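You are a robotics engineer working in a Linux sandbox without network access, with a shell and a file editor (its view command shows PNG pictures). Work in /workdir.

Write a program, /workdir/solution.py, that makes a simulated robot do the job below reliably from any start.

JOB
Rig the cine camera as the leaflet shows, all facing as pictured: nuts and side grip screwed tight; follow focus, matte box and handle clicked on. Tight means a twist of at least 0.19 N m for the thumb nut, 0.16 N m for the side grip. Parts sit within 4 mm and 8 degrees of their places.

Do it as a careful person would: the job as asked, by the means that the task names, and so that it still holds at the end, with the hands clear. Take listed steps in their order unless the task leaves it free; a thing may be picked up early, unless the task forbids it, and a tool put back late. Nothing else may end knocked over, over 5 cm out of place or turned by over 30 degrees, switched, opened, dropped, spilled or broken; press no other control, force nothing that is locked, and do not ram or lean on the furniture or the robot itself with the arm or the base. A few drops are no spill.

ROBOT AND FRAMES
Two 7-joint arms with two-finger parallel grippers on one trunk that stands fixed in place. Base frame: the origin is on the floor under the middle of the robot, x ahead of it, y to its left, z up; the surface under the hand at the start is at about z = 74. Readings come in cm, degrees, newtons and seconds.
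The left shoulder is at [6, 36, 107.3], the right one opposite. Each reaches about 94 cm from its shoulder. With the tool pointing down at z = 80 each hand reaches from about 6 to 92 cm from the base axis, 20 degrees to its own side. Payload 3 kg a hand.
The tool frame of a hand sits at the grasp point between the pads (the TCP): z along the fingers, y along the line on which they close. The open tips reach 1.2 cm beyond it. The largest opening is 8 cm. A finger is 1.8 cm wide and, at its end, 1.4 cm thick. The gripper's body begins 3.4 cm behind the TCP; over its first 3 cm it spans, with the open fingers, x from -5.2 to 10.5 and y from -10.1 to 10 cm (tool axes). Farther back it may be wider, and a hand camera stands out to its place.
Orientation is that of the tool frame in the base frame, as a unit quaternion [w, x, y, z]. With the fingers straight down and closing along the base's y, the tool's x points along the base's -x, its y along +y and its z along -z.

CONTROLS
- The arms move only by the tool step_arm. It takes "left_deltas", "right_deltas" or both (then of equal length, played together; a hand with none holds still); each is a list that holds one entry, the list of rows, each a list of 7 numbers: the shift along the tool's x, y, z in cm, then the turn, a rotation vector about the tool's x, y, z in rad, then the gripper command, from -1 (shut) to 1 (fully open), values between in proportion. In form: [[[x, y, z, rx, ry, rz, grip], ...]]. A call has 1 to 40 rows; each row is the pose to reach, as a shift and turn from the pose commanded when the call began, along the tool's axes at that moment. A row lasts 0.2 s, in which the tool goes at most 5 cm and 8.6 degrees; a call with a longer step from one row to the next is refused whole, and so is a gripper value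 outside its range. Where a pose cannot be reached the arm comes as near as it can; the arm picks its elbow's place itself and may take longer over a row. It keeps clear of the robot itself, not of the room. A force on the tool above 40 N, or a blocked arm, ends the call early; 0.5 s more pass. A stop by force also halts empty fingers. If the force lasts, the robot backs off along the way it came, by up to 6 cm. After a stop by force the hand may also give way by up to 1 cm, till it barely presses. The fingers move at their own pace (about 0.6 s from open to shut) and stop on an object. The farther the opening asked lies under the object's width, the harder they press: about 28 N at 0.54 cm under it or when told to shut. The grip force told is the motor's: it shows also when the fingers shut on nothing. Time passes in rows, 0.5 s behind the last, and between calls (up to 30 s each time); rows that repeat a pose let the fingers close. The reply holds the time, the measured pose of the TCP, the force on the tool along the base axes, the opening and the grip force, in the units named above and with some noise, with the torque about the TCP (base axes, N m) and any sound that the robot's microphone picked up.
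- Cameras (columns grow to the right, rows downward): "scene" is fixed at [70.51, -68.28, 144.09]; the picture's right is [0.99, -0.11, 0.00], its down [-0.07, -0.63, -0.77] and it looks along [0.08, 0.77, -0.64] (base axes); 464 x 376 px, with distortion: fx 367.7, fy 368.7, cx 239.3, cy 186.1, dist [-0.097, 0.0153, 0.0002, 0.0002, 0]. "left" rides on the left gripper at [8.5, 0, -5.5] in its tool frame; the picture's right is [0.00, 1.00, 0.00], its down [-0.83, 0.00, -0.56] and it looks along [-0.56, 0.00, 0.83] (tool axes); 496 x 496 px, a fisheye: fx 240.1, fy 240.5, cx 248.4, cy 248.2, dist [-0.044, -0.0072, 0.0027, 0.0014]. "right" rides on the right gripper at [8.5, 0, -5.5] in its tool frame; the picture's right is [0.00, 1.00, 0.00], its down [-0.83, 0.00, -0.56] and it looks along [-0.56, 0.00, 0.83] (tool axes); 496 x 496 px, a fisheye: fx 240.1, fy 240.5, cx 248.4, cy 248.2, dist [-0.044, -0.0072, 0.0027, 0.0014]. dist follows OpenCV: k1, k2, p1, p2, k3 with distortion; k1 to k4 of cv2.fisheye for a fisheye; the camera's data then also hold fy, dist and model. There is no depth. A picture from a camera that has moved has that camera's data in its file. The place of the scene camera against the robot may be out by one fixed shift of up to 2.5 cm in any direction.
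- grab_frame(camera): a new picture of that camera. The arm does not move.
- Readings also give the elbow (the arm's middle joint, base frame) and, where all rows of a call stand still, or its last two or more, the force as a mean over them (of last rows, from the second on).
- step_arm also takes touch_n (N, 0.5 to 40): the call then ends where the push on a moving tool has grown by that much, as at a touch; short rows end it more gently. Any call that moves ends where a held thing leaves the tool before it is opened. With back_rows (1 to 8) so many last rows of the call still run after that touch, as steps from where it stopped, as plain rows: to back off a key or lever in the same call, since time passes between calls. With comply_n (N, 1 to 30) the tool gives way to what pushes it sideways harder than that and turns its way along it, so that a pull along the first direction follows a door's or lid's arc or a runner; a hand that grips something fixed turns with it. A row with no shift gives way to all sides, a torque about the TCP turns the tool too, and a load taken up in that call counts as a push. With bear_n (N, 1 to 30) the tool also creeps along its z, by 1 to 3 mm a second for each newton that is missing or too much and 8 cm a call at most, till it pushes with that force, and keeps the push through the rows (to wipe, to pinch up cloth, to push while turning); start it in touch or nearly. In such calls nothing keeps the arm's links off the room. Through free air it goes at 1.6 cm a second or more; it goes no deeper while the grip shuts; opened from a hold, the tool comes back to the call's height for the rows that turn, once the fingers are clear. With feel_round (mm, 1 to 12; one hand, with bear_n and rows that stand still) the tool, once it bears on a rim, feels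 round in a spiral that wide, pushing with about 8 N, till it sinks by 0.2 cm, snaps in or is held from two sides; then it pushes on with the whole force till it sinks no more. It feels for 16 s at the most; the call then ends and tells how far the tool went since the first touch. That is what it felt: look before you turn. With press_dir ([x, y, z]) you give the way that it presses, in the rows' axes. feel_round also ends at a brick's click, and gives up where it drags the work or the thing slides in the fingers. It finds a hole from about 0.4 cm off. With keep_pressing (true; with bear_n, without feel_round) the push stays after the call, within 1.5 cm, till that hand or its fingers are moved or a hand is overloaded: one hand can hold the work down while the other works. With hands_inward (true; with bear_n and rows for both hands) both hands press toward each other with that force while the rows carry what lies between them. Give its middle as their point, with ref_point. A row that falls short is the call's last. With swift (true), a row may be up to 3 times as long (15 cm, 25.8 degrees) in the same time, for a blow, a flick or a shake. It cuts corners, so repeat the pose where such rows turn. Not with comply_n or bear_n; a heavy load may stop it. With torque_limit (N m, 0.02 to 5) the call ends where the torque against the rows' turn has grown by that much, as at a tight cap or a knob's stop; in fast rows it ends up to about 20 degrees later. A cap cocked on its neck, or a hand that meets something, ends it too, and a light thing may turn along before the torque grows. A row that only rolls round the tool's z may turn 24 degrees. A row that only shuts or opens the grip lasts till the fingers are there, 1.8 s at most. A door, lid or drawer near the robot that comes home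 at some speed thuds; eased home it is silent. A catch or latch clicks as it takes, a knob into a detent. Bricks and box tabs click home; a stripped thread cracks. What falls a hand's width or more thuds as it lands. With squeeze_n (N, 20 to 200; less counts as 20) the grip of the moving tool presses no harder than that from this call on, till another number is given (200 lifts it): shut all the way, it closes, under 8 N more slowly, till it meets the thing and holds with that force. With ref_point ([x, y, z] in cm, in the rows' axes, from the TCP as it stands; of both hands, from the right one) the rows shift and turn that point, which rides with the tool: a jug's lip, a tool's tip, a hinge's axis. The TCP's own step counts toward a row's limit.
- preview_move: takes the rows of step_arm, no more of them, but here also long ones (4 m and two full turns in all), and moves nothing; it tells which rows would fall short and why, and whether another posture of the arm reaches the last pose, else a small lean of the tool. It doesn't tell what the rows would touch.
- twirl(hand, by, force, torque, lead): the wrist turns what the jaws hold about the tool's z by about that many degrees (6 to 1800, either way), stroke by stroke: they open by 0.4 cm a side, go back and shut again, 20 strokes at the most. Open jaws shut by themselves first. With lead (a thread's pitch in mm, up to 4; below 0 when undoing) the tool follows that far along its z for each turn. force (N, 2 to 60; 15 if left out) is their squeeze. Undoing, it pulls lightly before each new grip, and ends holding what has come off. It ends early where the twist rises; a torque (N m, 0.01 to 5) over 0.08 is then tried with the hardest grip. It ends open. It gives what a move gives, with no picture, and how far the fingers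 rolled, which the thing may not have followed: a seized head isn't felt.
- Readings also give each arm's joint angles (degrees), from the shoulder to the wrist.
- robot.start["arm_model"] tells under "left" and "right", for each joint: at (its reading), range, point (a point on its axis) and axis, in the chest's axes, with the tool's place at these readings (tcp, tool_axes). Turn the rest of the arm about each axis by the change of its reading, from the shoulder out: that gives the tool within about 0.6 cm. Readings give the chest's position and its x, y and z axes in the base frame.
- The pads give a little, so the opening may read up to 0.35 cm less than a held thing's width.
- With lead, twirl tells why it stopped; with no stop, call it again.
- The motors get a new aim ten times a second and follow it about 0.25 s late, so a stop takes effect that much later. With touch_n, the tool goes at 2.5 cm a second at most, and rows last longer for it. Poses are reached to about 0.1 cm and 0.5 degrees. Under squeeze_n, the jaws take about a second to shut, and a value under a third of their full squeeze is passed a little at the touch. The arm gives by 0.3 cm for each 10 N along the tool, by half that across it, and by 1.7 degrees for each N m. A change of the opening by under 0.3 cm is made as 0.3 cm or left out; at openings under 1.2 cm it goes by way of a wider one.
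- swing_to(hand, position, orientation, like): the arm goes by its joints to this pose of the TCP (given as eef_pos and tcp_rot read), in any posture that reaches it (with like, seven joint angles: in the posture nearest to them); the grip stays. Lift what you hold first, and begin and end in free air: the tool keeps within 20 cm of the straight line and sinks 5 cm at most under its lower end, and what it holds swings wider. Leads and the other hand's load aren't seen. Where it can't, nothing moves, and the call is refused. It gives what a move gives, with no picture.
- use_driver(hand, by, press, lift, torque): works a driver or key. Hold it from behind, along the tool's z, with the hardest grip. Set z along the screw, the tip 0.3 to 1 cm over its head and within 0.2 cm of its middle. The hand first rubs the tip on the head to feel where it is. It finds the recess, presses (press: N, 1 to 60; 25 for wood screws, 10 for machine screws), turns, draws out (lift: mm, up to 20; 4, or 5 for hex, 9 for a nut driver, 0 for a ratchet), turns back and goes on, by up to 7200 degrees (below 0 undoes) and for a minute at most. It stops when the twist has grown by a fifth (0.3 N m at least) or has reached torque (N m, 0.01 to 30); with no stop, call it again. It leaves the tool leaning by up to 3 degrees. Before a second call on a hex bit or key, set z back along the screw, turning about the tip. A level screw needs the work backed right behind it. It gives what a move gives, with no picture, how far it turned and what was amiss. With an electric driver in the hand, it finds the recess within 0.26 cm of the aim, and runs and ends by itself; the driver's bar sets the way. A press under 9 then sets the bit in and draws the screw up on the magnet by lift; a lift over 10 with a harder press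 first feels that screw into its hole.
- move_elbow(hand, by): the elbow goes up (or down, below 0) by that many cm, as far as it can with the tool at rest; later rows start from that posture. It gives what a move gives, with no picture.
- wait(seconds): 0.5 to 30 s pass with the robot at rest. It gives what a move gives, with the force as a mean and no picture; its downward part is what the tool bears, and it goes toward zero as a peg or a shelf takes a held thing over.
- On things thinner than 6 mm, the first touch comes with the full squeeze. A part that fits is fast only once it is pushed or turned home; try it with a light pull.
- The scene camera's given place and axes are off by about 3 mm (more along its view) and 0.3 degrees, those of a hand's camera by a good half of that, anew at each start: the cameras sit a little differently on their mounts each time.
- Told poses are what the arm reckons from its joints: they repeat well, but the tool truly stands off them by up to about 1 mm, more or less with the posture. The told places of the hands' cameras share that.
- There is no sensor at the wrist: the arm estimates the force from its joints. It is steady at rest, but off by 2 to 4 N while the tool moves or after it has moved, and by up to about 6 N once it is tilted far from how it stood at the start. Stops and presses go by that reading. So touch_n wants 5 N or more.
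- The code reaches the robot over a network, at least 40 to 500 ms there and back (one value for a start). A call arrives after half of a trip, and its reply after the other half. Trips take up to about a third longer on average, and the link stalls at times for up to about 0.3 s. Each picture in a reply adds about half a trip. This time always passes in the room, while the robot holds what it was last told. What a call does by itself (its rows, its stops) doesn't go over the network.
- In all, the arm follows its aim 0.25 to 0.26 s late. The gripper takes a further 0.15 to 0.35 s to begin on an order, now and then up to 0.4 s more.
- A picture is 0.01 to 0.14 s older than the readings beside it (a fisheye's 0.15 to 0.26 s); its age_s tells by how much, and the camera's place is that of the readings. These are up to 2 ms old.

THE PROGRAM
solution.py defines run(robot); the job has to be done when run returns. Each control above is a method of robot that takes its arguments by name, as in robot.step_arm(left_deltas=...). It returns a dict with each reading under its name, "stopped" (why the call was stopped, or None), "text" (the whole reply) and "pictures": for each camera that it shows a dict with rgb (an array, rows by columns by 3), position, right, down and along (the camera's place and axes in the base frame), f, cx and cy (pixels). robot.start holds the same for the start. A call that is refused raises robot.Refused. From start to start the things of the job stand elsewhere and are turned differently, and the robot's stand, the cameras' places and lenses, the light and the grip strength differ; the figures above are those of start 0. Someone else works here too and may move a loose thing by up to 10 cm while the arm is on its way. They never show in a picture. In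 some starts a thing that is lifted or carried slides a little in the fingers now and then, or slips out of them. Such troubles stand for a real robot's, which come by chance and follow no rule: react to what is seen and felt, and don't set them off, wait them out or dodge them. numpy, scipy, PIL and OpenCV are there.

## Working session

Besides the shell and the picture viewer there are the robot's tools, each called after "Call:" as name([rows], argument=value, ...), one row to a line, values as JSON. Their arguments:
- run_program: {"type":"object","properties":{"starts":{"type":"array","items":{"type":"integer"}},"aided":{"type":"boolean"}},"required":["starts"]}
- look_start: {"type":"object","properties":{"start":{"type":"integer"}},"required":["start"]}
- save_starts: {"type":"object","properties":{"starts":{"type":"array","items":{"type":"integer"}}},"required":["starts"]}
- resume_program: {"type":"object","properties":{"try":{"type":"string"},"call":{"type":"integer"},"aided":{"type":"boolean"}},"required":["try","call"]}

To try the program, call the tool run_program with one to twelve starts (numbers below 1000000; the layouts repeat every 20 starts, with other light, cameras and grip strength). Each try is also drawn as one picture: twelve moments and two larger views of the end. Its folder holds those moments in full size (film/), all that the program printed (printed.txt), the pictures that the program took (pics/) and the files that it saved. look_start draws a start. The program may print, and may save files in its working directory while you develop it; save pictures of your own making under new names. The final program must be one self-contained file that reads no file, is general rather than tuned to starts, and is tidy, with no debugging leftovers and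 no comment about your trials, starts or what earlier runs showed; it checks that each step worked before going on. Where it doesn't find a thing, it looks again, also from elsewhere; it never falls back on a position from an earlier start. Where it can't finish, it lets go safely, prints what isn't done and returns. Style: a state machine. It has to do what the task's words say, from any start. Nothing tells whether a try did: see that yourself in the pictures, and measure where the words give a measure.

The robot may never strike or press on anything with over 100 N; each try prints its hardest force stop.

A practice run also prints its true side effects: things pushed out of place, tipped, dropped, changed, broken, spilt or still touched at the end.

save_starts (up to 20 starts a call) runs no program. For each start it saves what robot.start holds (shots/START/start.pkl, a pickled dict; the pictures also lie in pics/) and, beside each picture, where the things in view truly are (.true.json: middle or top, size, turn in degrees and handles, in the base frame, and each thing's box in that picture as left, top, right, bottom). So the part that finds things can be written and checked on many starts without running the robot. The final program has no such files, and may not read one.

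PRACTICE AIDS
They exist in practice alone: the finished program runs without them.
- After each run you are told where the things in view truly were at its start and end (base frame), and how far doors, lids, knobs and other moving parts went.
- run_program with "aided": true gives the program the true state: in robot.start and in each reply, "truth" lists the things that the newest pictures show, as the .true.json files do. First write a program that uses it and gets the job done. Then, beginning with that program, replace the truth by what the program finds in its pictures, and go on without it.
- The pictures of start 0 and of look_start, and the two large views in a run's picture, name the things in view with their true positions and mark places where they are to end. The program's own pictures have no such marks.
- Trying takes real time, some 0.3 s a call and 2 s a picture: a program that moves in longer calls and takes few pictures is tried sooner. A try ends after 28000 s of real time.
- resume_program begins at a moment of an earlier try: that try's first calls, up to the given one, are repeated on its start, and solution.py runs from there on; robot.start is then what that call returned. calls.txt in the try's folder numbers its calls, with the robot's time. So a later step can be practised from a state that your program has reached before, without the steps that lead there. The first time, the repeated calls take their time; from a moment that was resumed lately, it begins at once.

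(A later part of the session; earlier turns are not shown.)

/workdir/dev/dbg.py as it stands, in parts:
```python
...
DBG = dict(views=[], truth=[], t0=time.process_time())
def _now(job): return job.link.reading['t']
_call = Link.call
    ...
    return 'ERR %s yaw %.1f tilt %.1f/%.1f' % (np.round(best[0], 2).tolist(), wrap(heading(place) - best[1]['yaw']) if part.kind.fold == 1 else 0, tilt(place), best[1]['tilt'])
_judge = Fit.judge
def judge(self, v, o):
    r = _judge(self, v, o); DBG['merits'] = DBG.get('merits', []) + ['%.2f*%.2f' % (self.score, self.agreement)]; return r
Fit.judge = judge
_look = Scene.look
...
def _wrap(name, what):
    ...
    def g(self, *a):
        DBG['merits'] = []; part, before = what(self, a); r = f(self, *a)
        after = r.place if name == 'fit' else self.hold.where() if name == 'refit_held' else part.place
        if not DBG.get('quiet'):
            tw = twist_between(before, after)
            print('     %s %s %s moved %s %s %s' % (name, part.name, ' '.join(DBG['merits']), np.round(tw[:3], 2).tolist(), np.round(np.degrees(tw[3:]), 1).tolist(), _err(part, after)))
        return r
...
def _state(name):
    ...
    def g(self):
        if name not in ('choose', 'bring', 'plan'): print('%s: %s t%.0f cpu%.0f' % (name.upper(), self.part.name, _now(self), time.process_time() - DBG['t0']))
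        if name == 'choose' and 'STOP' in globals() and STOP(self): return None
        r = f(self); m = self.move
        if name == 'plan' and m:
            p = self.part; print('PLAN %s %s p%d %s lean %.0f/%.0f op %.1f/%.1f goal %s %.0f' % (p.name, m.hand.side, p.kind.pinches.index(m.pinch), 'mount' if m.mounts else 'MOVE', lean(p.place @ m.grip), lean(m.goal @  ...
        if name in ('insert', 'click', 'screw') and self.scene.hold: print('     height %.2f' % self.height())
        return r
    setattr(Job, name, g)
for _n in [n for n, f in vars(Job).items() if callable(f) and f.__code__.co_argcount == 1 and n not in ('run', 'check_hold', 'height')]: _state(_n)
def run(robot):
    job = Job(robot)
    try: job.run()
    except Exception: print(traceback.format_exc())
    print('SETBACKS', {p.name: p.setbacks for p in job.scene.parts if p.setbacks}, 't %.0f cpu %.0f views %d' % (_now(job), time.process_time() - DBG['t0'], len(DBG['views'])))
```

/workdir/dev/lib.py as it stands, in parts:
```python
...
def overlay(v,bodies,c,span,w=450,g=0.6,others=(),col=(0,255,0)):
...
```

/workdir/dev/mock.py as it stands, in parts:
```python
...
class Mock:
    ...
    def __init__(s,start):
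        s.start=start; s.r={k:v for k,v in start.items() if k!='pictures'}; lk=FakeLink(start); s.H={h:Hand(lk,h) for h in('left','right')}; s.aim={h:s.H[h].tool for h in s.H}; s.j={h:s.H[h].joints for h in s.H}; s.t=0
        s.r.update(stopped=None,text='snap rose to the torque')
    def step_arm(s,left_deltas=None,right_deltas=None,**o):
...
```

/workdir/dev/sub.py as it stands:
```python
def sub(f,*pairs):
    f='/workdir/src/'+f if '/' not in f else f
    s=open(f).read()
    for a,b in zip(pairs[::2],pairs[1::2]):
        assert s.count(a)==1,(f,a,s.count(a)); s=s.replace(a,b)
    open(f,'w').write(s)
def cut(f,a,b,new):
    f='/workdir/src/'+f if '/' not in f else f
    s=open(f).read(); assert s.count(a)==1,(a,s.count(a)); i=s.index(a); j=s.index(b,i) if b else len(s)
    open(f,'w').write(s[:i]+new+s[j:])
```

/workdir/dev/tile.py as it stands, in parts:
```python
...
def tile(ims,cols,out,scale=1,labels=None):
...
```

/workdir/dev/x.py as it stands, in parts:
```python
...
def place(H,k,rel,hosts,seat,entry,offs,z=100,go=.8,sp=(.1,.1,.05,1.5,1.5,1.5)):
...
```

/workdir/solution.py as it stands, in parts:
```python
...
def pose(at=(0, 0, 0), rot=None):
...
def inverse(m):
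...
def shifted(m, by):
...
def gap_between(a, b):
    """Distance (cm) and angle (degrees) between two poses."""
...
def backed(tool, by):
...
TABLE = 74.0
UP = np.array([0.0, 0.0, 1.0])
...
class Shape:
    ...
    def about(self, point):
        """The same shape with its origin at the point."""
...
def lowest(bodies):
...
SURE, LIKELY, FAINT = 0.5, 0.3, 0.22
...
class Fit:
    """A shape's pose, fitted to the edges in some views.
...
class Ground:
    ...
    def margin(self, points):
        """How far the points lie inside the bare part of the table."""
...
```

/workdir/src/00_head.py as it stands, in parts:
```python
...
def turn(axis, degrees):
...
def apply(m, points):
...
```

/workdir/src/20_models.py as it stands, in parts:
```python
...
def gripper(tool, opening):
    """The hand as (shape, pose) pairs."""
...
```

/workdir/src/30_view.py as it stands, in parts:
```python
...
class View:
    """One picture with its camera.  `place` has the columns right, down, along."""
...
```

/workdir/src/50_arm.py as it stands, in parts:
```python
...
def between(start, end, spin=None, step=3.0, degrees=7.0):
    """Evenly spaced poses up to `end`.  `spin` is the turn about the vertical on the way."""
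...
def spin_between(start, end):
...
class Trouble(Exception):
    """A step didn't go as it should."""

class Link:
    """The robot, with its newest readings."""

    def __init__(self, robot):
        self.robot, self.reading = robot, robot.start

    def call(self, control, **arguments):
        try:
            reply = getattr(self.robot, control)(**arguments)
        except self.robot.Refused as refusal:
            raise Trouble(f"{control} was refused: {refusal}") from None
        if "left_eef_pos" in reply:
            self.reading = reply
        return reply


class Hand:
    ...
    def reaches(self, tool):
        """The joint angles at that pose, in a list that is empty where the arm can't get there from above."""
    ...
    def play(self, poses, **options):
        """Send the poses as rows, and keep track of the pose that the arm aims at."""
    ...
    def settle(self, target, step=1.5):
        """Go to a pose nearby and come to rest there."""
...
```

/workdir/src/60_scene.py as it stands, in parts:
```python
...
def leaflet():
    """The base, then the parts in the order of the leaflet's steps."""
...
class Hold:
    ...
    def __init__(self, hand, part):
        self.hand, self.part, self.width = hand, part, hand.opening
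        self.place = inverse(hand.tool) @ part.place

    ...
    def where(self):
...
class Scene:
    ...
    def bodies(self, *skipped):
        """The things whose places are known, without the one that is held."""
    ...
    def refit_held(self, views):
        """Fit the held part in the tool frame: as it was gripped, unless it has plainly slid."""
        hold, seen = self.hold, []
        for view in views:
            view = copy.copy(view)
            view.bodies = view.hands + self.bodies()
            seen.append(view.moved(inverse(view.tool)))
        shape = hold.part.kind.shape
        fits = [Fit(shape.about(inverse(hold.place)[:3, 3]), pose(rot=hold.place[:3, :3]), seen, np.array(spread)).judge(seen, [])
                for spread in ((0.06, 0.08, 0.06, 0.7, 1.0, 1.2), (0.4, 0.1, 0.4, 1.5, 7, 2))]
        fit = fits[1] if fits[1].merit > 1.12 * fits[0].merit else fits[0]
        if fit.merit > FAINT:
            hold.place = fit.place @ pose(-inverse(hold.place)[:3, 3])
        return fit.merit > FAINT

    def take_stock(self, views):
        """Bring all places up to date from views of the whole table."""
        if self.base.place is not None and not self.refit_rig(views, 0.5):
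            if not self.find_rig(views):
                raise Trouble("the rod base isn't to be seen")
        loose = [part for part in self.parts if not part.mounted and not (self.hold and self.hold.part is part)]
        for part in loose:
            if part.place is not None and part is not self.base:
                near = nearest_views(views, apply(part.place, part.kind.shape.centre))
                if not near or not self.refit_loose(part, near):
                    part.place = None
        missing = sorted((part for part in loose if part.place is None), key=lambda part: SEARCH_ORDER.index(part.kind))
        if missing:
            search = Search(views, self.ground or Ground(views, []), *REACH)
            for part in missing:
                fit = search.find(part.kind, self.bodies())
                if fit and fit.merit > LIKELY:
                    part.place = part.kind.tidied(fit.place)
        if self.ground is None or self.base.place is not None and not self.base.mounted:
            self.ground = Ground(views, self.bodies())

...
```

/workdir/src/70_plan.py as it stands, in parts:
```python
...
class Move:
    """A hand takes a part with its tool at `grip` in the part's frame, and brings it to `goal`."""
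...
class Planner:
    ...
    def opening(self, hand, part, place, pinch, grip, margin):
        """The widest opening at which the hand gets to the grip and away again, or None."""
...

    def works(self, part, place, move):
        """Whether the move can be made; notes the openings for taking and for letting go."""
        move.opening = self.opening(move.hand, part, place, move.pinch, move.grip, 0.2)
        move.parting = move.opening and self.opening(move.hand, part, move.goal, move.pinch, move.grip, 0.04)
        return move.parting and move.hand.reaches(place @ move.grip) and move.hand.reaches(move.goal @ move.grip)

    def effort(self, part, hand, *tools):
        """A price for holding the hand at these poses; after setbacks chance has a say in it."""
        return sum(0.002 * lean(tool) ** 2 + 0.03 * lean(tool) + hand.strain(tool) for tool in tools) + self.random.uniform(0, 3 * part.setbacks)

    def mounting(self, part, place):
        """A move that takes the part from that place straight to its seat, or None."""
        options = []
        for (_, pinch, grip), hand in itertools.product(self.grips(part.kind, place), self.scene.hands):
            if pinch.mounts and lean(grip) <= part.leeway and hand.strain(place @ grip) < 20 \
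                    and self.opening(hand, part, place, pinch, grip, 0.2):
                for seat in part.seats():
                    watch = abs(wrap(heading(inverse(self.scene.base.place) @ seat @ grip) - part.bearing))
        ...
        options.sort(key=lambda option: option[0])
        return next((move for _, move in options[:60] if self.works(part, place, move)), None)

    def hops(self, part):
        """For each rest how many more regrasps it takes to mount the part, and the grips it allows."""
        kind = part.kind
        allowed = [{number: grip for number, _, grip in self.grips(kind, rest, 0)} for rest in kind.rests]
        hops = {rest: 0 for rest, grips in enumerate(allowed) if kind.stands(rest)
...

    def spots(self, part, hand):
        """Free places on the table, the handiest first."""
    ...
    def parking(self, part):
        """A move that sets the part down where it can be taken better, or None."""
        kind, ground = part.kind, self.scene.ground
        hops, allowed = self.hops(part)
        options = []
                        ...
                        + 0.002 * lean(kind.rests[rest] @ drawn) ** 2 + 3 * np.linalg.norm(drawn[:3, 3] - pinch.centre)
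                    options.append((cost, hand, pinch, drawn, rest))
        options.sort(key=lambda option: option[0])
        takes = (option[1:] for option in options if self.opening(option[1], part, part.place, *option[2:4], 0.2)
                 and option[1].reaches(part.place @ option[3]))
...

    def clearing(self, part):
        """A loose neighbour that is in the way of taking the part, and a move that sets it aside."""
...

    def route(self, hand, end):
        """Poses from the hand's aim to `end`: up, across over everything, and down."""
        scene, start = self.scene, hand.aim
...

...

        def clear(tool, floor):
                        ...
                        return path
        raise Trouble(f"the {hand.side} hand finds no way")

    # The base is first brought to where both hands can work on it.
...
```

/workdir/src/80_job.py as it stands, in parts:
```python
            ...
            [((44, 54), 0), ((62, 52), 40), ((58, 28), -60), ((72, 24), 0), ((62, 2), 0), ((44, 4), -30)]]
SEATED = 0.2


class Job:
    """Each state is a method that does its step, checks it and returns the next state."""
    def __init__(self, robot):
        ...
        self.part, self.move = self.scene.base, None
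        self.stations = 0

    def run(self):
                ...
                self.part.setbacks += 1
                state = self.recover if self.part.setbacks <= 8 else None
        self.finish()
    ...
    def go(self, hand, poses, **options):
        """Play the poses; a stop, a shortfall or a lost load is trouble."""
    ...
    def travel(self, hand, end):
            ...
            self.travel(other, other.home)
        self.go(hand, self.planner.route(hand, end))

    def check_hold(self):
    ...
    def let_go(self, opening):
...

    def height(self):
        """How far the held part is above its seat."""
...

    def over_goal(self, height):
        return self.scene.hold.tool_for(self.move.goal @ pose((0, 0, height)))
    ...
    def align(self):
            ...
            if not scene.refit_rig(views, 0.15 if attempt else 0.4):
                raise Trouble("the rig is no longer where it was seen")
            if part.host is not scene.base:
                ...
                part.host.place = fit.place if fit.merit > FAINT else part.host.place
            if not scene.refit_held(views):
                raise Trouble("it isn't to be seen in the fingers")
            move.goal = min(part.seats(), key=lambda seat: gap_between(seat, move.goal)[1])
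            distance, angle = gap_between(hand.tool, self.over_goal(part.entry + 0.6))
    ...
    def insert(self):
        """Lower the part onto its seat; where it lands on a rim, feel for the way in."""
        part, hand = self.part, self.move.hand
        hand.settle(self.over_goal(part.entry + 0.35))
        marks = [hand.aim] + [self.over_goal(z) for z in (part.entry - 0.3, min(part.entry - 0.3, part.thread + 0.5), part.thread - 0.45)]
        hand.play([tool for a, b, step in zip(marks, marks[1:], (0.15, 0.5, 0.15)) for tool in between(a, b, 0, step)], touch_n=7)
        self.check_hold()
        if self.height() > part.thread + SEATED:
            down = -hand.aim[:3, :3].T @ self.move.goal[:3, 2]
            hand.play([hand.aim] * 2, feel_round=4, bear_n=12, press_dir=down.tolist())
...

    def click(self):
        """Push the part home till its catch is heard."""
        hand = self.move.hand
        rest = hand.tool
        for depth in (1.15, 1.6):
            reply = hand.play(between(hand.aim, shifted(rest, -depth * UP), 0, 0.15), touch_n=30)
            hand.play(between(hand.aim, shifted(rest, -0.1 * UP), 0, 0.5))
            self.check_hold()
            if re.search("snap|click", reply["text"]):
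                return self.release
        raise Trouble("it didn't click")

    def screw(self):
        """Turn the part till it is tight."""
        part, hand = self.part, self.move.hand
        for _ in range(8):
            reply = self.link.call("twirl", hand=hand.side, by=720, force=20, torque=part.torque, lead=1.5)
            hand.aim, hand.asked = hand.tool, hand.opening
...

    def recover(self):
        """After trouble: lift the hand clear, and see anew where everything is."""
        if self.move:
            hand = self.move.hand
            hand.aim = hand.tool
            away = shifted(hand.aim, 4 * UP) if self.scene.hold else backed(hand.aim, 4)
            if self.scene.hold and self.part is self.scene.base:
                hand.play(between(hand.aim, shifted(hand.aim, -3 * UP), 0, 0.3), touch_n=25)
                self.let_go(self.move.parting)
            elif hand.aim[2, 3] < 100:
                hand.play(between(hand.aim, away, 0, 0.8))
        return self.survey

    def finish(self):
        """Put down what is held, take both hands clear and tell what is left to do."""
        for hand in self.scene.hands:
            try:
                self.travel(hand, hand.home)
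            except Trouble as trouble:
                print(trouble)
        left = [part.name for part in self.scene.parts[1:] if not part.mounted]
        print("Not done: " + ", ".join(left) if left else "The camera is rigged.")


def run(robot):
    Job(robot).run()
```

```bash
cd /workdir; export OMP_NUM_THREADS=1 OPENBLAS_NUM_THREADS=1; ls runs/019_start21 | sed -n 5,12p; cat > dev/rv.py <<'E'
from lib import *
import glob
def rdir(r): return glob.glob(f'/workdir/runs/{r}')[0] if '_' in r else glob.glob(f'/workdir/runs/*_start{r}')[-1]
def rdir(r): return sorted(glob.glob(f'/workdir/runs/{r}' if '_' in r else f'/workdir/runs/*_start{r}'))[-1]
def load(r,k):
    d=pickle.load(open(f'{rdir(r)}/view{k:03d}.pkl','rb')); v=View.__new__(View)
    v.rgb=d['rgb'].astype(np.float32)
    for a in('place','tool','focal','middle','dist','white'): setattr(v,a,d[a])
    v.hands=[b for t,o in d['hands'] for b in gripper(t,o)]; P=leaflet()
    for p,T,m in zip(P,d['parts'],d['mounted']): p.place,p.mounted=T,m
    v.held=None; v.bodies=list(v.hands)
    if d['hold']:
        i,T,side=d['hold']; P[i].place=d['hands'][side=='right'][0]@T; v.held=P[i]; v.bodies.append(P[i].body)
    v.parts=P; v.truth=d['truth']; v.d=d; return v
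def raw(v,g=.7): return views.gam(v.rgb[...,::-1].astype(np.uint8),g)
if __name__=='__main__':
    ims=[]; span=float(sys.argv[1]); dots=int(sys.argv[2])
    for a in sys.argv[3:]:
        r,ks=a.split(':')
        for k in ks.split(','):
            v=load(r,int(k)); c=apply(v.tool,(0,0,2.5 if v.held else 7))
            if span==0: ims.append(raw(v)); continue
            ims.append(overlay(v,[p.body for p in v.parts if p.place is not None and np.linalg.norm(p.place[:3,3]-c)<25]*bool(dots),c,span,520,others=v.hands))
    tile(ims,3,'v/a.png')
E
python3 dev/rv.py 16 1 21:14,15 22:86 24:89,90 21:13
```

```text
printed.txt
solution.py
view000.pkl
view001.pkl
view002.pkl
view003.pkl
view004.pkl
view005.pkl
```

View /workdir/v/a.png

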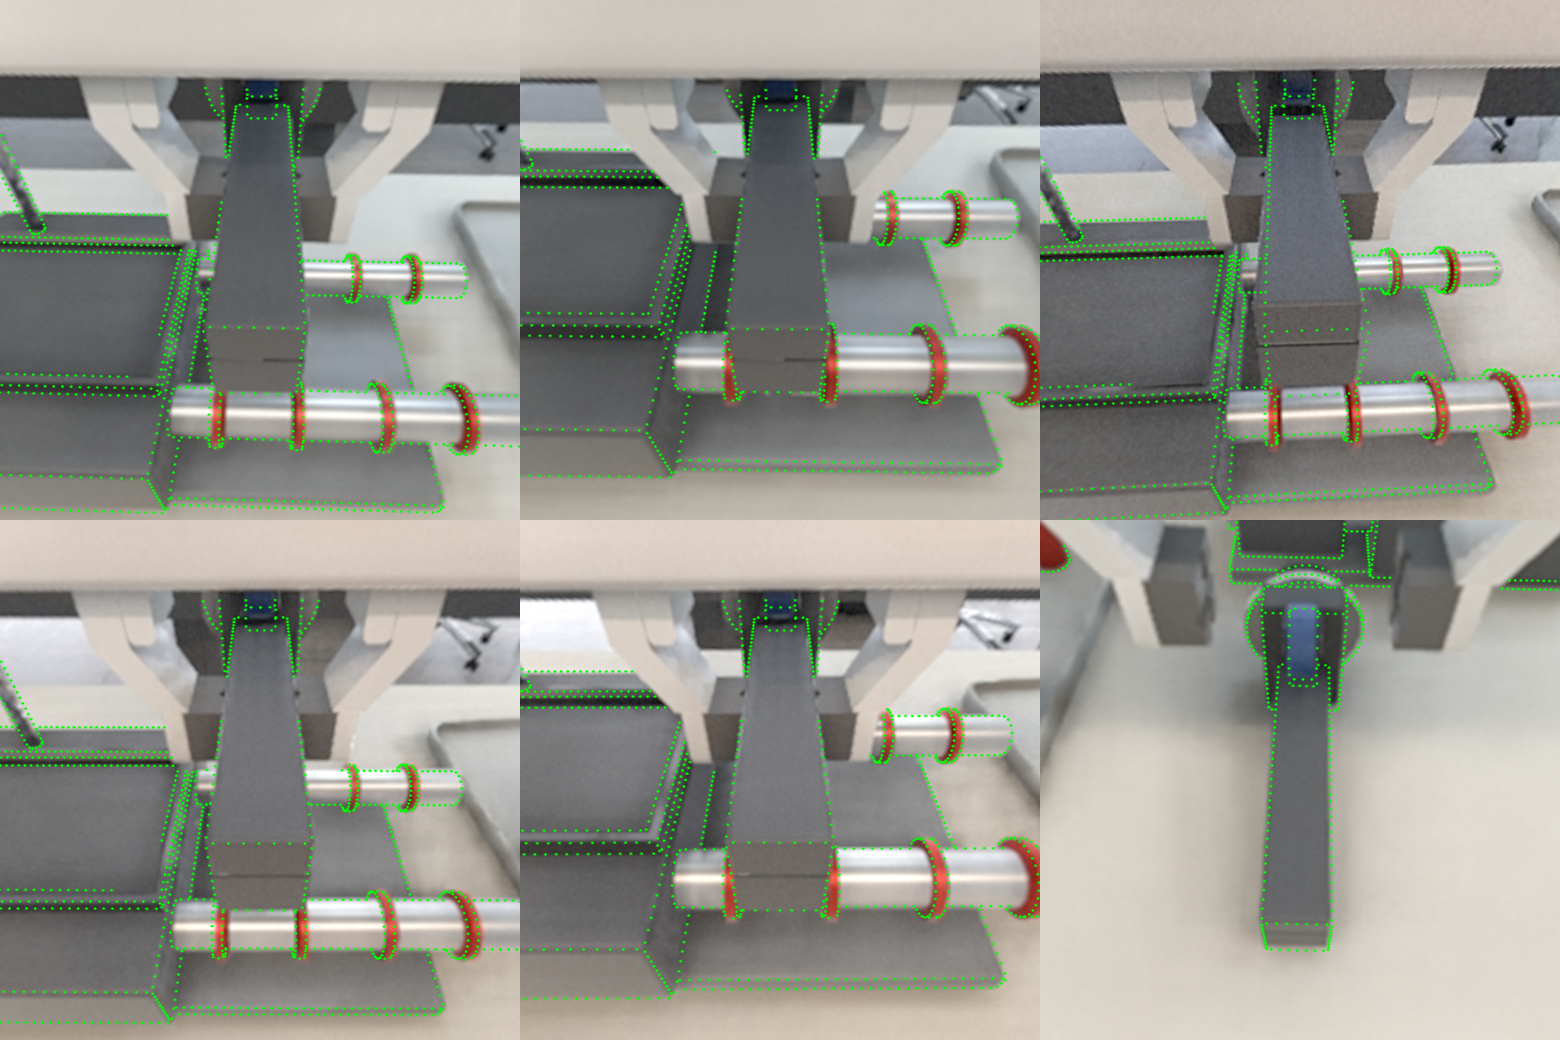

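```bash
cd /workdir; cat > dev/lg.sh <<'E'
#!/bin/bash
# lg.sh START [from-regex] [lines]
d=$(ls -d /workdir/runs/*_start$1 | tail -1); [[ $1 == *_* ]] && d=/workdir/runs/$1; f=$d/log.txt; [ -f $f ] || f=$d/printed.txt
sed -E 's/(left|right) joints allow a turn[^|]*\|? ?//; s/the force on the tool changed by as much[^|]*/TOUCH/' $f | awk -v p="${2:-.}" -v n="${3:-100000}" '!s&&$0~p{s=1} s&&c++<n' | cut -c1-${W:-260}
E
chmod +x dev/lg.sh; dev/lg.sh 21 | grep -E "INSERT|CLICK|touch_n': (7|30)|feel|heard|^follow|height|refit_held" | sed -n 3,60p; dev/lg.sh 39 | grep -E "^follow|PLAN|heard"; W=420 dev/lg.sh 21 | grep -m1 feel_round
```

```text
     refit_held follow focus 0.62*0.90 0.62*0.91 moved [-0.02, 0.04, 0.06] [0.3, -0.3, -0.5] ERR [-0.03, 0.11, -0.05] yaw -0.5 tilt 0.3/0.0
   #48 t113 r n15 {'touch_n': 7} -> [70.5, -17.0, 75.9] w3.74 F[-1, 1, 2] 
     refit_held follow focus 0.45*0.48 0.50*0.62 moved [-0.01, 0.03, 0.19] [-0.4, 1.8, 0.1] ERR [-0.04, 0.06, 0.14] yaw 0.5 tilt 2.5/1.0
     refit_held follow focus 0.42*0.59 0.42*0.59 moved [-0.0, 0.0, 0.01] [0.1, 0.1, -0.0] ERR [-0.07, 0.0, 0.24] yaw 0.2 tilt 0.7/1.0
INSERT: follow focus t123 cpu20
   #56 t128 r n14 {'touch_n': 7} -> [53.48, -2.44, 78.02] w1.78 F[0, 0, 1] stopped in row 13 (right hand): TOUCH
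   #57 t135 r n2 {'feel_round': 4, 'bear_n': 12, 'press_dir': [-0.02, 0.0, 1.0]} -> [53.39, -2.37, 78.06] w1.78 F[0, 0, -1] the right tool went since the first touch: [-0.05, 0.08, 0.05] | stopped in row 2 (right hand): it sank and bears again, or is held from
follow focus: it doesn't go onto its seat
     refit_held follow focus 0.51*0.61 0.50*0.61 moved [0.01, 0.0, 0.01] [-0.0, -0.0, -0.3] ERR [-0.1, -0.02, 0.27] yaw -0.4 tilt 0.1/2.0
     refit_held follow focus 0.38*0.58 0.38*0.58 moved [0.01, 0.0, 0.01] [0.0, -0.0, -0.0] ERR [-0.04, 0.04, 0.24] yaw 0.0 tilt 0.1/2.0
INSERT: follow focus t183 cpu23
   #82 t188 r n14 {'touch_n': 7} -> [53.45, -2.4, 78.06] w1.78 F[-1, -1, 0] stopped in row 12 (right hand): TOUCH
   #83 t194 r n2 {'feel_round': 4, 'bear_n': 12, 'press_dir': [-0.03, 0.0, 1.0]} -> [53.36, -2.56, 78.06] w1.78 F[1, 1, 0] the right tool went since the first touch: [-0.11, -0.16, 0.06] | stopped in row 2 (right hand): it sank and bears again, or is held from
follow focus: it doesn't go onto its seat
     refit_held follow focus 0.50*0.60 0.50*0.60 moved [-0.01, -0.0, 0.0] [0.0, 0.2, 0.1] ERR [-0.1, -0.0, 0.18] yaw -0.1 tilt 0.2/2.0
     refit_held follow focus 0.36*0.56 0.36*0.57 moved [0.0, 0.0, 0.0] [0.0, 0.0, 0.0] ERR [-0.07, -0.01, 0.26] yaw -0.1 tilt 0.3/2.0
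follow focus: it isn't to be seen in the fingers
     refit_held follow focus 0.51*0.60 0.51*0.60 moved [0.02, -0.0, 0.01] [-0.1, -0.2, -0.1] ERR [-0.07, 0.01, 0.2] yaw 0.1 tilt 0.3/2.0
     refit_held follow focus 0.38*0.57 0.38*0.57 moved [0.0, -0.0, 0.0] [-0.1, -0.0, -0.0] ERR [-0.04, 0.01, 0.21] yaw -0.5 tilt 0.5/2.0
INSERT: follow focus t289 cpu28
   #131 t294 r n14 {'touch_n': 7} -> [53.4, -2.49, 78.08] w1.78 F[-1, 0, 3] stopped in row 12 (right hand): TOUCH
   #132 t301 r n2 {'feel_round': 4, 'bear_n': 12, 'press_dir': [-0.03, 0.0, 1.0]} -> [53.38, -2.54, 78.06] w1.78 F[-2, 0, 2] the right tool went since the first touch: [-0.03, -0.06, 0.02] | stopped in row 2 (right hand): it sank and bears again, or is held fr
follow focus: it doesn't go onto its seat
     refit_held follow focus 0.51*0.59 0.52*0.59 moved [-0.01, 0.0, 0.01] [0.1, 0.1, 0.0] ERR [-0.04, -0.02, 0.22] yaw 0.3 tilt 0.1/2.0
     refit_held follow focus 0.36*0.56 0.36*0.56 moved [0.0, 0.0, 0.0] [0.0, 0.0, 0.0] ERR [-0.04, -0.01, 0.24] yaw 0.3 tilt 0.1/2.0
follow focus: it isn't to be seen in the fingers
     refit_held follow focus 0.54*0.59 0.54*0.59 moved [-0.0, 0.0, 0.0] [0.0, 0.0, 0.0] ERR [-0.04, -0.02, 0.28] yaw -0.2 tilt 0.2/2.0
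     refit_held follow focus 0.38*0.57 0.38*0.57 moved [0.0, 0.0, 0.0] [0.0, 0.0, 0.0] ERR [-0.09, 0.0, 0.29] yaw 0.3 tilt 0.3/2.0
follow focus: it isn't to be seen in the fingers
     refit_held follow focus 0.53*0.60 0.53*0.61 moved [0.0, -0.0, 0.0] [0.0, -0.0, -0.0] ERR [-0.01, -0.01, 0.23] yaw -0.2 tilt 0.3/2.0
     refit_held follow focus 0.39*0.58 0.39*0.58 moved [0.01, 0.0, 0.0] [0.0, -0.1, -0.0] ERR [-0.07, 0.03, 0.28] yaw 0.3 tilt 0.1/2.0
INSERT: follow focus t446 cpu36
   #203 t451 r n14 {'touch_n': 7} -> [53.39, -2.53, 78.05] w1.78 F[0, -1, 2] stopped in row 12 (right hand): TOUCH
   #204 t457 r n2 {'feel_round': 4, 'bear_n': 12, 'press_dir': [-0.02, 0.0, 1.0]} -> [53.41, -2.54, 77.9] w1.78 F[-1, -2, 1] the right tool went since the first touch: [-0.01, -0.02, -0.13] | heard: snap | stopped in row 2 (right hand): it sank and bears again
     height 0.19
CLICK: follow focus t457 cpu36
   #205 t460 r n8 {'touch_n': 30} -> [53.41, -2.54, 77.9] w1.78 F[-2, -2, 2] stopped in row 8 (right hand): TOUCH
   #207 t463 r n10 {'touch_n': 30} -> [53.4, -2.54, 77.9] w1.78 F[2, -1, 0] stopped in row 10 (right hand): TOUCH
follow focus: it didn't click
follow focus: the right hand was held up: stopped in row 3 (right hand): the force on the tool passed its limit at 40 N (the readings are from after the stop); the commanded pose is now the measured one
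follow focus: it slipped out of the fingers
PLAN rod base left p0 MOVE lean 0/0 op 4.3/4.3 goal [54.3  0.5 74. ] -90
PLAN follow focus left p1 MOVE lean 15/15 op 7.2/7.2 goal [53.1 53.  74. ] -90
PLAN follow focus left p0 mount lean 0/0 op 3.8/2.3 goal [54.3  5.1 76. ] -90
follow focus: it isn't to be seen in the fingers
follow focus: it isn't to be seen in the fingers
follow focus: it isn't to be seen in the fingers
follow focus: it isn't to be seen in the fingers
follow focus: it isn't to be seen in the fingers
follow focus: it isn't to be seen in the fingers
follow focus: it isn't to be seen in the fingers
   #181 t416 l n28  -> [53.69, 10.64, 91.23] w0.00 F[1, -2, -1] heard: thud | stopped in row 6 (left hand): the held thing left the tool; the commanded pose is now the measured one
follow focus: it slipped out of the fingers
PLAN follow focus left p5 MOVE lean 22/21 op 4.3/5.1 goal [52.8 55.6 75.4] -174
PLAN follow focus left p5 MOVE lean 6/6 op 5.1/5.1 goal [52.8 59.1 75.4] -174
PLAN follow focus left p1 MOVE lean 7/6 op 7.2/7.2 goal [52.8 59.1 75.4] -174
follow focus: the left hand finds no way
   #57 t135 r n2 {'feel_round': 4, 'bear_n': 12, 'press_dir': [-0.02, 0.0, 1.0]} -> [53.39, -2.37, 78.06] w1.78 F[0, 0, -1] the right tool went since the first touch: [-0.05, 0.08, 0.05] | stopped in row 2 (right hand): it sank and bears again, or is held from two sides; the commanded pose is now the measured one
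```

```bash
cd /workdir; export OMP_NUM_THREADS=1 OPENBLAS_NUM_THREADS=1
python3 - <<'E'
import sys; sys.path.insert(0,'dev')
from sub import *
sub('50_arm.py','self.robot, self.reading = robot, robot.start','self.robot, self.reading, self.sounds = robot, robot.start, []',
'''            self.reading = reply
''','''            self.reading = reply
        self.sounds += re.findall(r"heard: (.*)", reply["text"])
''','"""The robot, with its newest readings."""','"""The robot, with its newest readings and the sounds that it has heard."""',
'''class Link:''','''class Lost(Trouble):
    """The rig isn't where it was last seen."""


class Link:''')
cut('60_scene.py','        shape = hold.part.kind.shape\n        fits','    def take_stock','''        pivot = inverse(hold.place)[:3, 3]
        shape = hold.part.kind.shape.about(pivot)
        stayed, slid = (Fit(shape, pose(rot=hold.place[:3, :3]), seen, np.array(spread))
                        for spread in ((0.05, 0.08, 0.04, 0.5, 3, 1.2), (0.4, 0.1, 0.4, 1.5, 7, 2)))
        fit = slid if slid.score > 1.2 * stayed.score + 0.02 else stayed
        if fit.score > FAINT:
            hold.place = fit.place @ pose(-pivot)

''')
sub('60_scene.py','self.hand, self.part, self.width = hand, part, hand.opening','self.hand, self.part, self.width, self.tries = hand, part, hand.opening, 0')
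cut('70_plan.py','    def works(self','    def effort','''    def can_take(self, part, place, move):
        move.opening = self.opening(move.hand, part, place, move.pinch, move.grip, 0.2)
        return move.opening and move.hand.reaches(place @ move.grip)

    def can_leave(self, part, move):
        move.parting = self.opening(move.hand, part, move.goal, move.pinch, move.grip, 0.04)
        return move.parting and move.hand.reaches(move.goal @ move.grip)

''')
cut('70_plan.py','        takes = (option[1:]','    def clearing','''        takes = ((move, rest) for _, move, rest in options if self.can_take(part, part.place, move))
        return next((move for move, rest in itertools.islice(takes, 4) for goal in self.placings(part, move, rest)
                     if hops[rest] or self.mounting(part, goal)), None)

    def placings(self, part, move, rest):
        """Lead the move to one free spot of the table after another, and yield each such goal."""
        kind, move.mounts = part.kind, False
        for spot in self.spots(part, move.hand):
            goals = [pose((*spot, TABLE), turn("z", yaw)) @ kind.rests[rest] for yaw in range(0, 360, 30)]
            for move.goal in sorted(goals, key=lambda goal: abs(spin_between(part.place @ move.grip, goal @ move.grip))):
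                if self.scene.ground.margin(apply(move.goal, kind.shape.corners)) > 0.5 and self.can_leave(part, move):
                    yield move.goal

''')
sub('70_plan.py','options.append((cost, hand, pinch, drawn, rest))','options.append((cost, Move(hand, pinch, drawn, None, False), rest))',
'if self.works(part, place, move)), None)','if self.can_take(part, place, move) and self.can_leave(part, move)), None)',
'if self.works(base, base.place, move) \\','if self.can_take(base, base.place, move) and self.can_leave(base, move) \\',
'        kind, ground = part.kind, self.scene.ground\n        hops','        kind = part.kind\n        hops')
sub('80_job.py','SEATED = 0.2\n','','state = self.recover if self.part.setbacks <= 8 else None','self.lost = isinstance(trouble, Lost)\n                state = self.recover if self.part.setbacks <= 8 else None',
'        self.stations = 0\n','        self.stations, self.lost = 0, False\n',
'''        self.go(hand, self.planner.route(hand, end))
''','''        path = self.planner.route(hand, end)
        if not path and gap_between(hand.tool, hand.home)[0] > 3 and end is not hand.home:
            self.travel(hand, hand.home)
            path = self.planner.route(hand, end)
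        if not path:
            raise Trouble(f"the {hand.side} hand finds no way")
        self.go(hand, path)
''','''    def over_goal''','''    def seated(self):
        part = self.part
        return self.height() < part.thread + min(0.5, 0.55 * (part.entry - part.thread))

    def over_goal''',
'raise Trouble("the rig is no longer','raise Lost("the rig is no longer',
'''            if not scene.refit_held(views):
                raise Trouble("it isn't to be seen in the fingers")
''','''            scene.refit_held(views)
''','''        if self.height() > part.thread + SEATED:
            down''','''        if not self.seated():
            down''','if self.height() > part.thread + SEATED:','if not self.seated():',
'        hand.settle(self.over_goal(part.entry + 0.35))\n','        self.link.sounds.clear()\n        hand.settle(self.over_goal(part.entry + 0.35))\n')
sub('70_plan.py','        raise Trouble(f"the {hand.side} hand finds no way")\n','        return None\n','and down."""','and down; or None."""')
cut('80_job.py','    def click(self)','    def screw','''    def click(self):
        """Push the part home till its catch is heard, or holds against a light pull."""
        hand = self.move.hand
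        rest = hand.tool
        for depth in (1.15, 1.6):
            if not any(re.search("snap|click", sound) for sound in self.link.sounds):
                hand.play(between(hand.aim, shifted(rest, -depth * UP), 0, 0.15), touch_n=30)
                hand.play(between(hand.aim, shifted(rest, -0.1 * UP), 0, 0.5))
                self.check_hold()
        if not any(re.search("snap|click", sound) for sound in self.link.sounds):
            rest = hand.tool
            if not hand.play(between(hand.aim, shifted(rest, 0.8 * UP), 0, 0.1), touch_n=9)["stopped"]:
                raise Trouble("it didn't click")
            hand.settle(rest)
        return self.release

''')
cut('80_job.py','    def recover(self)','def run(robot)','''    def recover(self):
        """After trouble: get the hand clear, then try again with what it holds, or see anew where everything is."""
        scene, part, hold = self.scene, self.part, self.scene.hold
        for hand in scene.hands:
            hand.aim = hand.tool
        hand = self.move.hand if self.move else None
        if hold and part is scene.base:
            self.lower()
        elif hold:
            if hand.play(between(hand.aim, shifted(hand.aim, 2.5 * UP), 0, 0.25), touch_n=12)["stopped"]:
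                self.check_hold()
                self.lower()
        elif hand and hand.aim[2, 3] < 100:
            hand.play(between(hand.aim, backed(hand.aim, 4), 0, 0.8))
        if self.lost or not scene.hold:
            return self.survey
        hold.tries += 1
        if hold.tries > 2 and part.kind.upright:
            self.divert()
        return self.bring

    def finish(self):
        """Put down what is held, take both hands clear and tell what is left to do."""
        steps = [self.divert, self.set_down, self.lower] if self.scene.hold and self.part is not self.scene.base else [self.lower]
        steps += [lambda hand=hand: self.travel(hand, hand.home) for hand in self.scene.hands]
        for step in steps:
            try:
                step()
            except Trouble as trouble:
                print(trouble)
        left = [part.name for part in self.scene.parts[1:] if not part.mounted]
        print("Not done: " + ", ".join(left) if left else "The camera is rigged.")


''')
sub('80_job.py','''    def height(self)''','''    def lower(self):
        """Put what is held straight down on whatever is under it."""
        if self.scene.hold:
            hand = self.scene.hold.hand
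            drop = lowest(self.scene.load(hand, hand.tool) + gripper(hand.tool, hand.opening)) - TABLE + 1
            hand.play(between(hand.aim, shifted(hand.aim, -drop * UP), 0, 0.25), touch_n=22 if self.part is self.scene.base else 7)
            hand.aim = hand.tool
            self.let_go(self.move.parting)

    def divert(self):
        """Make a free spot of the table the held part's goal."""
        move, kind = copy.copy(self.move), self.part.kind
        rest = np.argmax([place[2, :3] @ self.scene.hold.where()[2, :3] for place in kind.rests])
        if next(self.planner.placings(self.part, move, rest), None) is not None:
            self.move = move

    def height(self)''')
sub('/workdir/dev/dbg.py',"def _now(job)","""_log = open('log.txt', 'w')
_print = print
def print(*a):
    _print(*a, file=_log, flush=True)
    if not str(a[0]).startswith(' ') and not re.match('[A-Z_]{4,}[: ]', str(a[0])) or str(a[0]).startswith('SETB'): _print(*a)
def _now(job)""","'check_hold', 'height')","'check_hold', 'height', 'seated')",
"if l and not re.match(r'(t|left_[\\w ]+|right_[\\w ]+|chest \\w+):', l))","if l and not re.match(r'(t|left_[\\w ]+|right_[\\w ]+|chest \\w+):|\\w+ joints allow', l))",
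"_judge = Fit.judge\ndef judge(self, v, o):\n    r = _judge(self, v, o); DBG['merits'] = DBG.get('merits', []) + ['%.2f*%.2f' % (self.score, self.agreement)]; return r\nFit.judge = judge",
"_init = Fit.__init__\ndef init(self, *a):\n    _init(self, *a); DBG.setdefault('fits', []).append(self); DBG['fits'] = DBG['fits'][-4:]\nFit.__init__ = init",
"DBG['merits'] = []; part","DBG['fits'] = []; part","' '.join(DBG['merits'])","' '.join('%.2f' % f.score + ('*%.2f' % f.agreement if hasattr(f, 'agreement') else '') for f in DBG['fits'])")
sub('/workdir/dev/mock.py',"text='snap rose to the torque'","text='heard: snap\\nrose to the torque'")
E
python3 dev/mock.py 38 | cut -c1-150; cp dev/dbg.py /tmp/dbg.py; cat > dev/tolerant.py <<'E'
# data-gathering: never doubt a release; skip a part after 3 setbacks
_release = Job.release
def release(self):
    try: return _release(self)
    except Trouble as t:
        if self.scene.hold: raise
        print('(ignored) %s: %s' % (self.part.name, t)); self.part.place, self.part.mounted = self.move.goal, True; return self.choose
Job.release = release
E
./mk.sh src/*.py dev/truth.py dev/dbg.py dev/tolerant.py; sed -i 's/self.part.setbacks <= 8/self.part.setbacks <= 3/' solution.py
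```

```text
start 38
   rod base l p0 MOVE lean 0/0 op 4.3/4.3 goal [58. 10. 74.] -80 cam 85 (1.0s) from [80. 10.] 105 n36 inside True
   follow focus l p5 MOVE lean 23/24 op 5.1/5.1 goal [60. 61. 75.] -6 cam -106 (0.3s)
   follow focus l p2 MOVE lean 31/60 op 7.2/7.2 goal [58. 62. 74.] 180 cam 80 (0.1s)
   follow focus l p0 mount lean 0/0 op 3.8/2.3 goal [58. 15. 76.] -80 cam 90 (0.0s)
   side grip r p0 mount lean 0/0 op 4.9/4.9 goal [53. -2. 75.] 10 cam -90 (0.1s)
   cage post r p0 mount lean 0/0 op 3.6/3.6 goal [55.  5. 78.] 10 cam -90 (0.3s)
   cage post r p0 mount lean 0/0 op 3.6/3.6 goal [63.  6. 78.] 40 cam 90 (0.3s)
   cine camera l p0 mount lean 0/0 op 7.5/7.5 goal [59.  8. 78.] -80 cam -180 (0.1s)
   matte box l p0 mount lean 0/0 op 3.0/3.0 goal [57. 21. 76.] -80 cam -180 (0.0s)
   teal filter l p0 mount lean 0/0 op 4.5/4.5 goal [57. 19. 79.] 100 cam 180 (0.1s)
   orange filter l p0 mount lean 0/0 op 4.5/4.5 goal [57. 21. 79.] -80 cam -180 (0.1s)
   top plate r p1 mount lean 1/0 op 3.0/3.0 goal [59.  8. 85.] -80 cam -90 (0.1s)
   thumb nut r p0 mount lean 0/0 op 4.5/4.5 goal [55.  5. 86.] 10 cam -90 (0.1s)
   thumb nut l p0 mount lean 0/0 op 3.7/4.5 goal [63.  6. 86.] -50 cam 90 (0.2s)
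   microphone r p0 mount lean 0/0 op 3.4/4.2 goal [63. 10. 86.] -80 cam 0 (0.1s)
   battery l p0 mount lean 0/0 op 7.4/7.4 goal [60. -0. 78.] -80 cam -180 (0.3s)
   top handle r p0 mount lean 0/0 op 4.1/4.1 goal [59.  6. 86.] -80 cam 0 (0.0s)
   field monitor r p0 mount lean 0/0 op 3.6/3.6 goal [59.  6. 91.] -80 cam -90 (0.0s)
The camera is rigged.
   sim 589 cpu 6
```

Call:
run_program(starts=[21,24,39,22], aided=true)

```text
start 21: the program ran to its end; ended at 460 s after 155 calls; force stops 1, the hardest at 40 N; side effects: none; picture: runs/020_start21/film.png
truly, at the start (base frame, cm): rod base middle [53.7, -9.6, 80.5], turned -28.0 degrees; cine camera middle [65.0, 16.1, 77.9], turned -91.0 degrees; orange filter frame middle [49.6, 24.5, 79.6], turned -91.0 degrees; teal filter frame middle [49.7, 29.0, 79.6], turned -91.0 degrees; brick battery middle [53.5, 12.2, 78.0], turned -91.0 degrees; top plate middle [51.3, -49.7, 76.0], turned -169.0 degrees; cage post middle [57.5, -29.2, 78.0], turned -92.0 degrees; cage post middle [57.4, -34.2, 78.0], turned -92.0 degrees; camera microphone middle [62.8, -35.9, 76.4], turned -92.0 degrees; field monitor middle [65.0, -45.4, 78.0], turned -92.0 degrees; follow focus middle [50.5, 18.0, 77.0], turned -91.0 degrees; matte box middle [63.2, 28.7, 79.7], turned -91.0 degrees; thumb nut middle [47.5, -28.9, 75.1], turned 88.0 degrees; thumb nut middle [47.4, -34.4, 75.1], turned 88.0 degrees; side grip middle [52.5, -31.5, 78.8], turned 88.0 degrees; top handle middle [68.5, -31.6, 77.4], turned -92.0 degrees
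truly, at the end (base frame, cm): rod base middle [46.9, -9.3, 80.5], turned -106.0 degrees; cine camera middle [65.0, 16.1, 77.9], turned -91.0 degrees; orange filter frame middle [49.6, 24.5, 79.6], turned -91.0 degrees; teal filter frame middle [49.7, 29.0, 79.6], turned -91.0 degrees; brick battery middle [53.5, 12.2, 78.0], turned -91.0 degrees; top plate middle [51.3, -49.7, 76.0], turned -169.0 degrees; cage post middle [57.5, -29.2, 78.0], turned -92.0 degrees; cage post middle [57.4, -34.2, 78.0], turned -92.0 degrees; camera microphone middle [62.8, -35.9, 76.4], turned -92.0 degrees; field monitor middle [65.0, -45.4, 78.0], turned -92.0 degrees; follow focus middle [48.5, -4.6, 78.6], turned -106.0 degrees; matte box middle [63.2, 28.7, 79.7], turned -91.0 degrees; thumb nut middle [47.5, -28.9, 75.1], turned 88.0 degrees; thumb nut middle [47.4, -34.4, 75.1], turned 88.0 degrees; side grip middle [38.5, -18.1, 79.4], turned 78.0 degrees; top handle middle [68.5, -31.6, 77.4], turned -92.0 degrees
side grip: it doesn't come tight
side grip: it slipped out of the fingers
side grip: it is no longer where it was seen
side grip: the rod base isn't to be seen
Not done: side grip, cage post, cage post, cine camera, matte box, teal filter, orange filter, top plate, thumb nut, thumb nut, microphone, battery, top handle, field monitor
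SETBACKS {'side grip': 4} t 460 cpu 35 views 46

start 24: the program ran to its end; ended at 486 s after 169 calls; force stops 0; side effects: none; picture: runs/020_start24/film.png
truly, at the start (base frame, cm): rod base middle [58.0, -3.5, 80.5], turned 10.0 degrees; cine camera middle [71.8, 25.3, 77.9], turned 86.0 degrees; orange filter frame middle [54.4, 32.8, 79.6], turned -85.0 degrees; teal filter frame middle [54.0, 37.3, 79.6], turned -85.0 degrees; brick battery middle [59.4, 20.9, 78.0], turned -85.0 degrees; top plate middle [52.0, -36.4, 76.0], turned 124.0 degrees; cage post middle [62.6, -18.7, 78.0], turned -87.0 degrees; cage post middle [62.9, -23.7, 78.0], turned -87.0 degrees; camera microphone middle [68.5, -25.0, 76.4], turned -87.0 degrees; field monitor middle [71.4, -34.3, 78.0], turned -87.0 degrees; follow focus middle [55.9, 26.4, 77.0], turned -85.0 degrees; matte box middle [67.5, 38.2, 79.7], turned -85.0 degrees; thumb nut middle [52.6, -19.2, 75.1], turned 93.0 degrees; thumb nut middle [52.9, -24.7, 75.1], turned 93.0 degrees; side grip middle [57.8, -21.5, 78.8], turned 93.0 degrees; top handle middle [73.7, -20.2, 77.4], turned -87.0 degrees
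truly, at the end (base frame, cm): rod base middle [54.7, 1.3, 80.5], turned -96.0 degrees; cine camera middle [71.8, 25.3, 77.9], turned 86.0 degrees; orange filter frame middle [54.4, 32.8, 79.6], turned -85.0 degrees; teal filter frame middle [54.0, 37.3, 79.6], turned -85.0 degrees; brick battery middle [59.4, 20.9, 78.0], turned -85.0 degrees; top plate middle [52.0, -36.4, 76.0], turned 124.0 degrees; cage post middle [62.6, -18.7, 78.0], turned -87.0 degrees; cage post middle [62.9, -23.7, 78.0], turned -87.0 degrees; camera microphone middle [68.5, -25.0, 76.4], turned -87.0 degrees; field monitor middle [71.4, -34.3, 78.0], turned -87.0 degrees; follow focus middle [55.4, 6.1, 78.6], turned -95.0 degrees; matte box middle [67.5, 38.2, 79.7], turned -85.0 degrees; thumb nut middle [52.6, -19.2, 75.1], turned 93.0 degrees; thumb nut middle [52.9, -24.7, 75.1], turned 93.0 degrees; side grip middle [48.0, -8.9, 79.4], turned 98.0 degrees; top handle middle [73.7, -20.2, 77.4], turned -87.0 degrees
side grip: it doesn't come tight
side grip: it slipped out of the fingers
side grip: it isn't to be seen
side grip: it slipped out of the fingers
Not done: side grip, cage post, cage post, cine camera, matte box, teal filter, orange filter, top plate, thumb nut, thumb nut, microphone, battery, top handle, field monitor
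SETBACKS {'side grip': 4} t 486 cpu 37 views 50

start 39: the program ran to its end; ended at 468 s after 145 calls; force stops 1, the hardest at 40 N; side effects: none; picture: runs/020_start39/film.png
truly, at the start (base frame, cm): rod base middle [68.1, 0.5, 80.5], turned 98.0 degrees; cine camera middle [65.5, 26.3, 77.9], turned -90.0 degrees; orange filter frame middle [50.0, 34.5, 79.6], turned -90.0 degrees; teal filter frame middle [50.0, 39.0, 79.6], turned -90.0 degrees; brick battery middle [54.0, 22.2, 78.0], turned -90.0 degrees; top plate middle [51.1, -40.5, 76.1], turned -21.0 degrees; cage post middle [54.7, -21.0, 78.0], turned -84.0 degrees; cage post middle [55.2, -26.0, 78.0], turned -84.0 degrees; camera microphone middle [60.9, -27.1, 76.4], turned -84.0 degrees; field monitor middle [64.3, -36.2, 78.0], turned -84.0 degrees; follow focus middle [50.9, 28.0, 77.0], turned -90.0 degrees; matte box middle [63.5, 38.8, 79.7], turned -90.0 degrees; thumb nut middle [44.8, -22.0, 75.1], turned 96.0 degrees; thumb nut middle [45.3, -27.5, 75.1], turned 96.0 degrees; side grip middle [50.0, -24.0, 78.8], turned 96.0 degrees; top handle middle [65.9, -22.0, 77.4], turned -84.0 degrees
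truly, at the end (base frame, cm): rod base middle [46.4, 0.0, 80.5], turned -109.0 degrees; cine camera middle [65.5, 26.3, 77.9], turned -90.0 degrees; orange filter frame middle [50.0, 34.5, 79.6], turned -90.0 degrees; teal filter frame middle [50.0, 39.0, 79.6], turned -90.0 degrees; brick battery middle [54.0, 22.2, 78.0], turned -90.0 degrees; top plate middle [51.1, -40.5, 76.1], turned -21.0 degrees; cage post middle [54.7, -21.0, 78.0], turned -84.0 degrees; cage post middle [55.2, -26.0, 78.0], turned -84.0 degrees; camera microphone middle [60.9, -27.1, 76.4], turned -84.0 degrees; field monitor middle [64.3, -36.2, 78.0], turned -84.0 degrees; follow focus middle [48.3, 4.6, 78.6], turned -108.0 degrees; matte box middle [63.5, 38.8, 79.7], turned -90.0 degrees; thumb nut middle [44.8, -22.0, 75.1], turned 96.0 degrees; thumb nut middle [45.3, -27.5, 75.1], turned 96.0 degrees; side grip middle [37.6, -8.4, 79.4], turned 83.0 degrees; top handle middle [65.9, -22.0, 77.4], turned -84.0 degrees
side grip: it doesn't come tight
side grip: it slipped out of the fingers
side grip: the rig is no longer where it was seen
side grip: it slipped out of the fingers
Not done: side grip, cage post, cage post, cine camera, matte box, teal filter, orange filter, top plate, thumb nut, thumb nut, microphone, battery, top handle, field monitor
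SETBACKS {'side grip': 4} t 468 cpu 35 views 39

start 22: the program ran to its end; ended at 771 s after 300 calls; force stops 0; side effects: none; picture: runs/020_start22/film.png
truly, at the start (base frame, cm): rod base middle [66.5, -3.5, 80.5], turned 159.0 degrees; cine camera middle [65.5, 26.3, 77.9], turned -90.0 degrees; orange filter frame middle [50.0, 34.5, 79.6], turned -90.0 degrees; teal filter frame middle [50.0, 39.0, 79.6], turned -90.0 degrees; brick battery middle [54.0, 22.2, 78.0], turned -90.0 degrees; top plate middle [52.4, -35.9, 76.1], turned -89.0 degrees; cage post middle [58.2, -21.8, 78.0], turned -89.0 degrees; cage post middle [58.3, -26.8, 78.0], turned -89.0 degrees; camera microphone middle [63.8, -28.3, 76.4], turned -89.0 degrees; field monitor middle [66.4, -37.7, 78.0], turned -89.0 degrees; follow focus middle [50.9, 28.0, 77.0], turned -90.0 degrees; matte box middle [67.8, 38.8, 79.7], turned -70.0 degrees; thumb nut middle [48.2, -22.0, 75.1], turned 91.0 degrees; thumb nut middle [48.3, -27.5, 75.1], turned 91.0 degrees; side grip middle [53.2, -24.4, 78.8], turned 91.0 degrees; top handle middle [69.2, -23.7, 77.4], turned -89.0 degrees
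truly, at the end (base frame, cm): rod base middle [52.3, -1.1, 80.5], turned -90.0 degrees; cine camera middle [54.2, -0.7, 81.5], turned -90.0 degrees; orange filter frame middle [54.1, 9.8, 83.8], turned -90.0 degrees; teal filter frame middle [54.1, 8.0, 83.8], turned -90.0 degrees; brick battery middle [54.0, 22.2, 78.0], turned -90.0 degrees; top plate middle [52.4, -35.9, 76.1], turned -89.0 degrees; cage post middle [58.4, -5.7, 81.6], turned 30.0 degrees; cage post middle [50.0, -5.8, 81.6], turned -89.0 degrees; camera microphone middle [63.8, -28.3, 76.4], turned -89.0 degrees; field monitor middle [66.4, -37.7, 78.0], turned -89.0 degrees; follow focus middle [52.6, 3.8, 78.6], turned -90.0 degrees; matte box middle [54.1, 9.7, 81.3], turned -90.0 degrees; thumb nut middle [48.2, -22.0, 75.1], turned 91.0 degrees; thumb nut middle [48.3, -27.5, 75.1], turned 91.0 degrees; side grip middle [46.8, -11.9, 79.4], turned 91.0 degrees; top handle middle [69.2, -23.7, 77.4], turned -89.0 degrees
cage post: it is no longer where it was seen
top plate: it isn't to be seen
top plate: it isn't to be seen
top plate: no hand can take it as it lies
top plate: no hand can take it as it lies
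Not done: top plate, thumb nut, thumb nut, microphone, battery, top handle, field monitor
SETBACKS {'cage post': 1, 'top plate': 4} t 771 cpu 83 views 98
```

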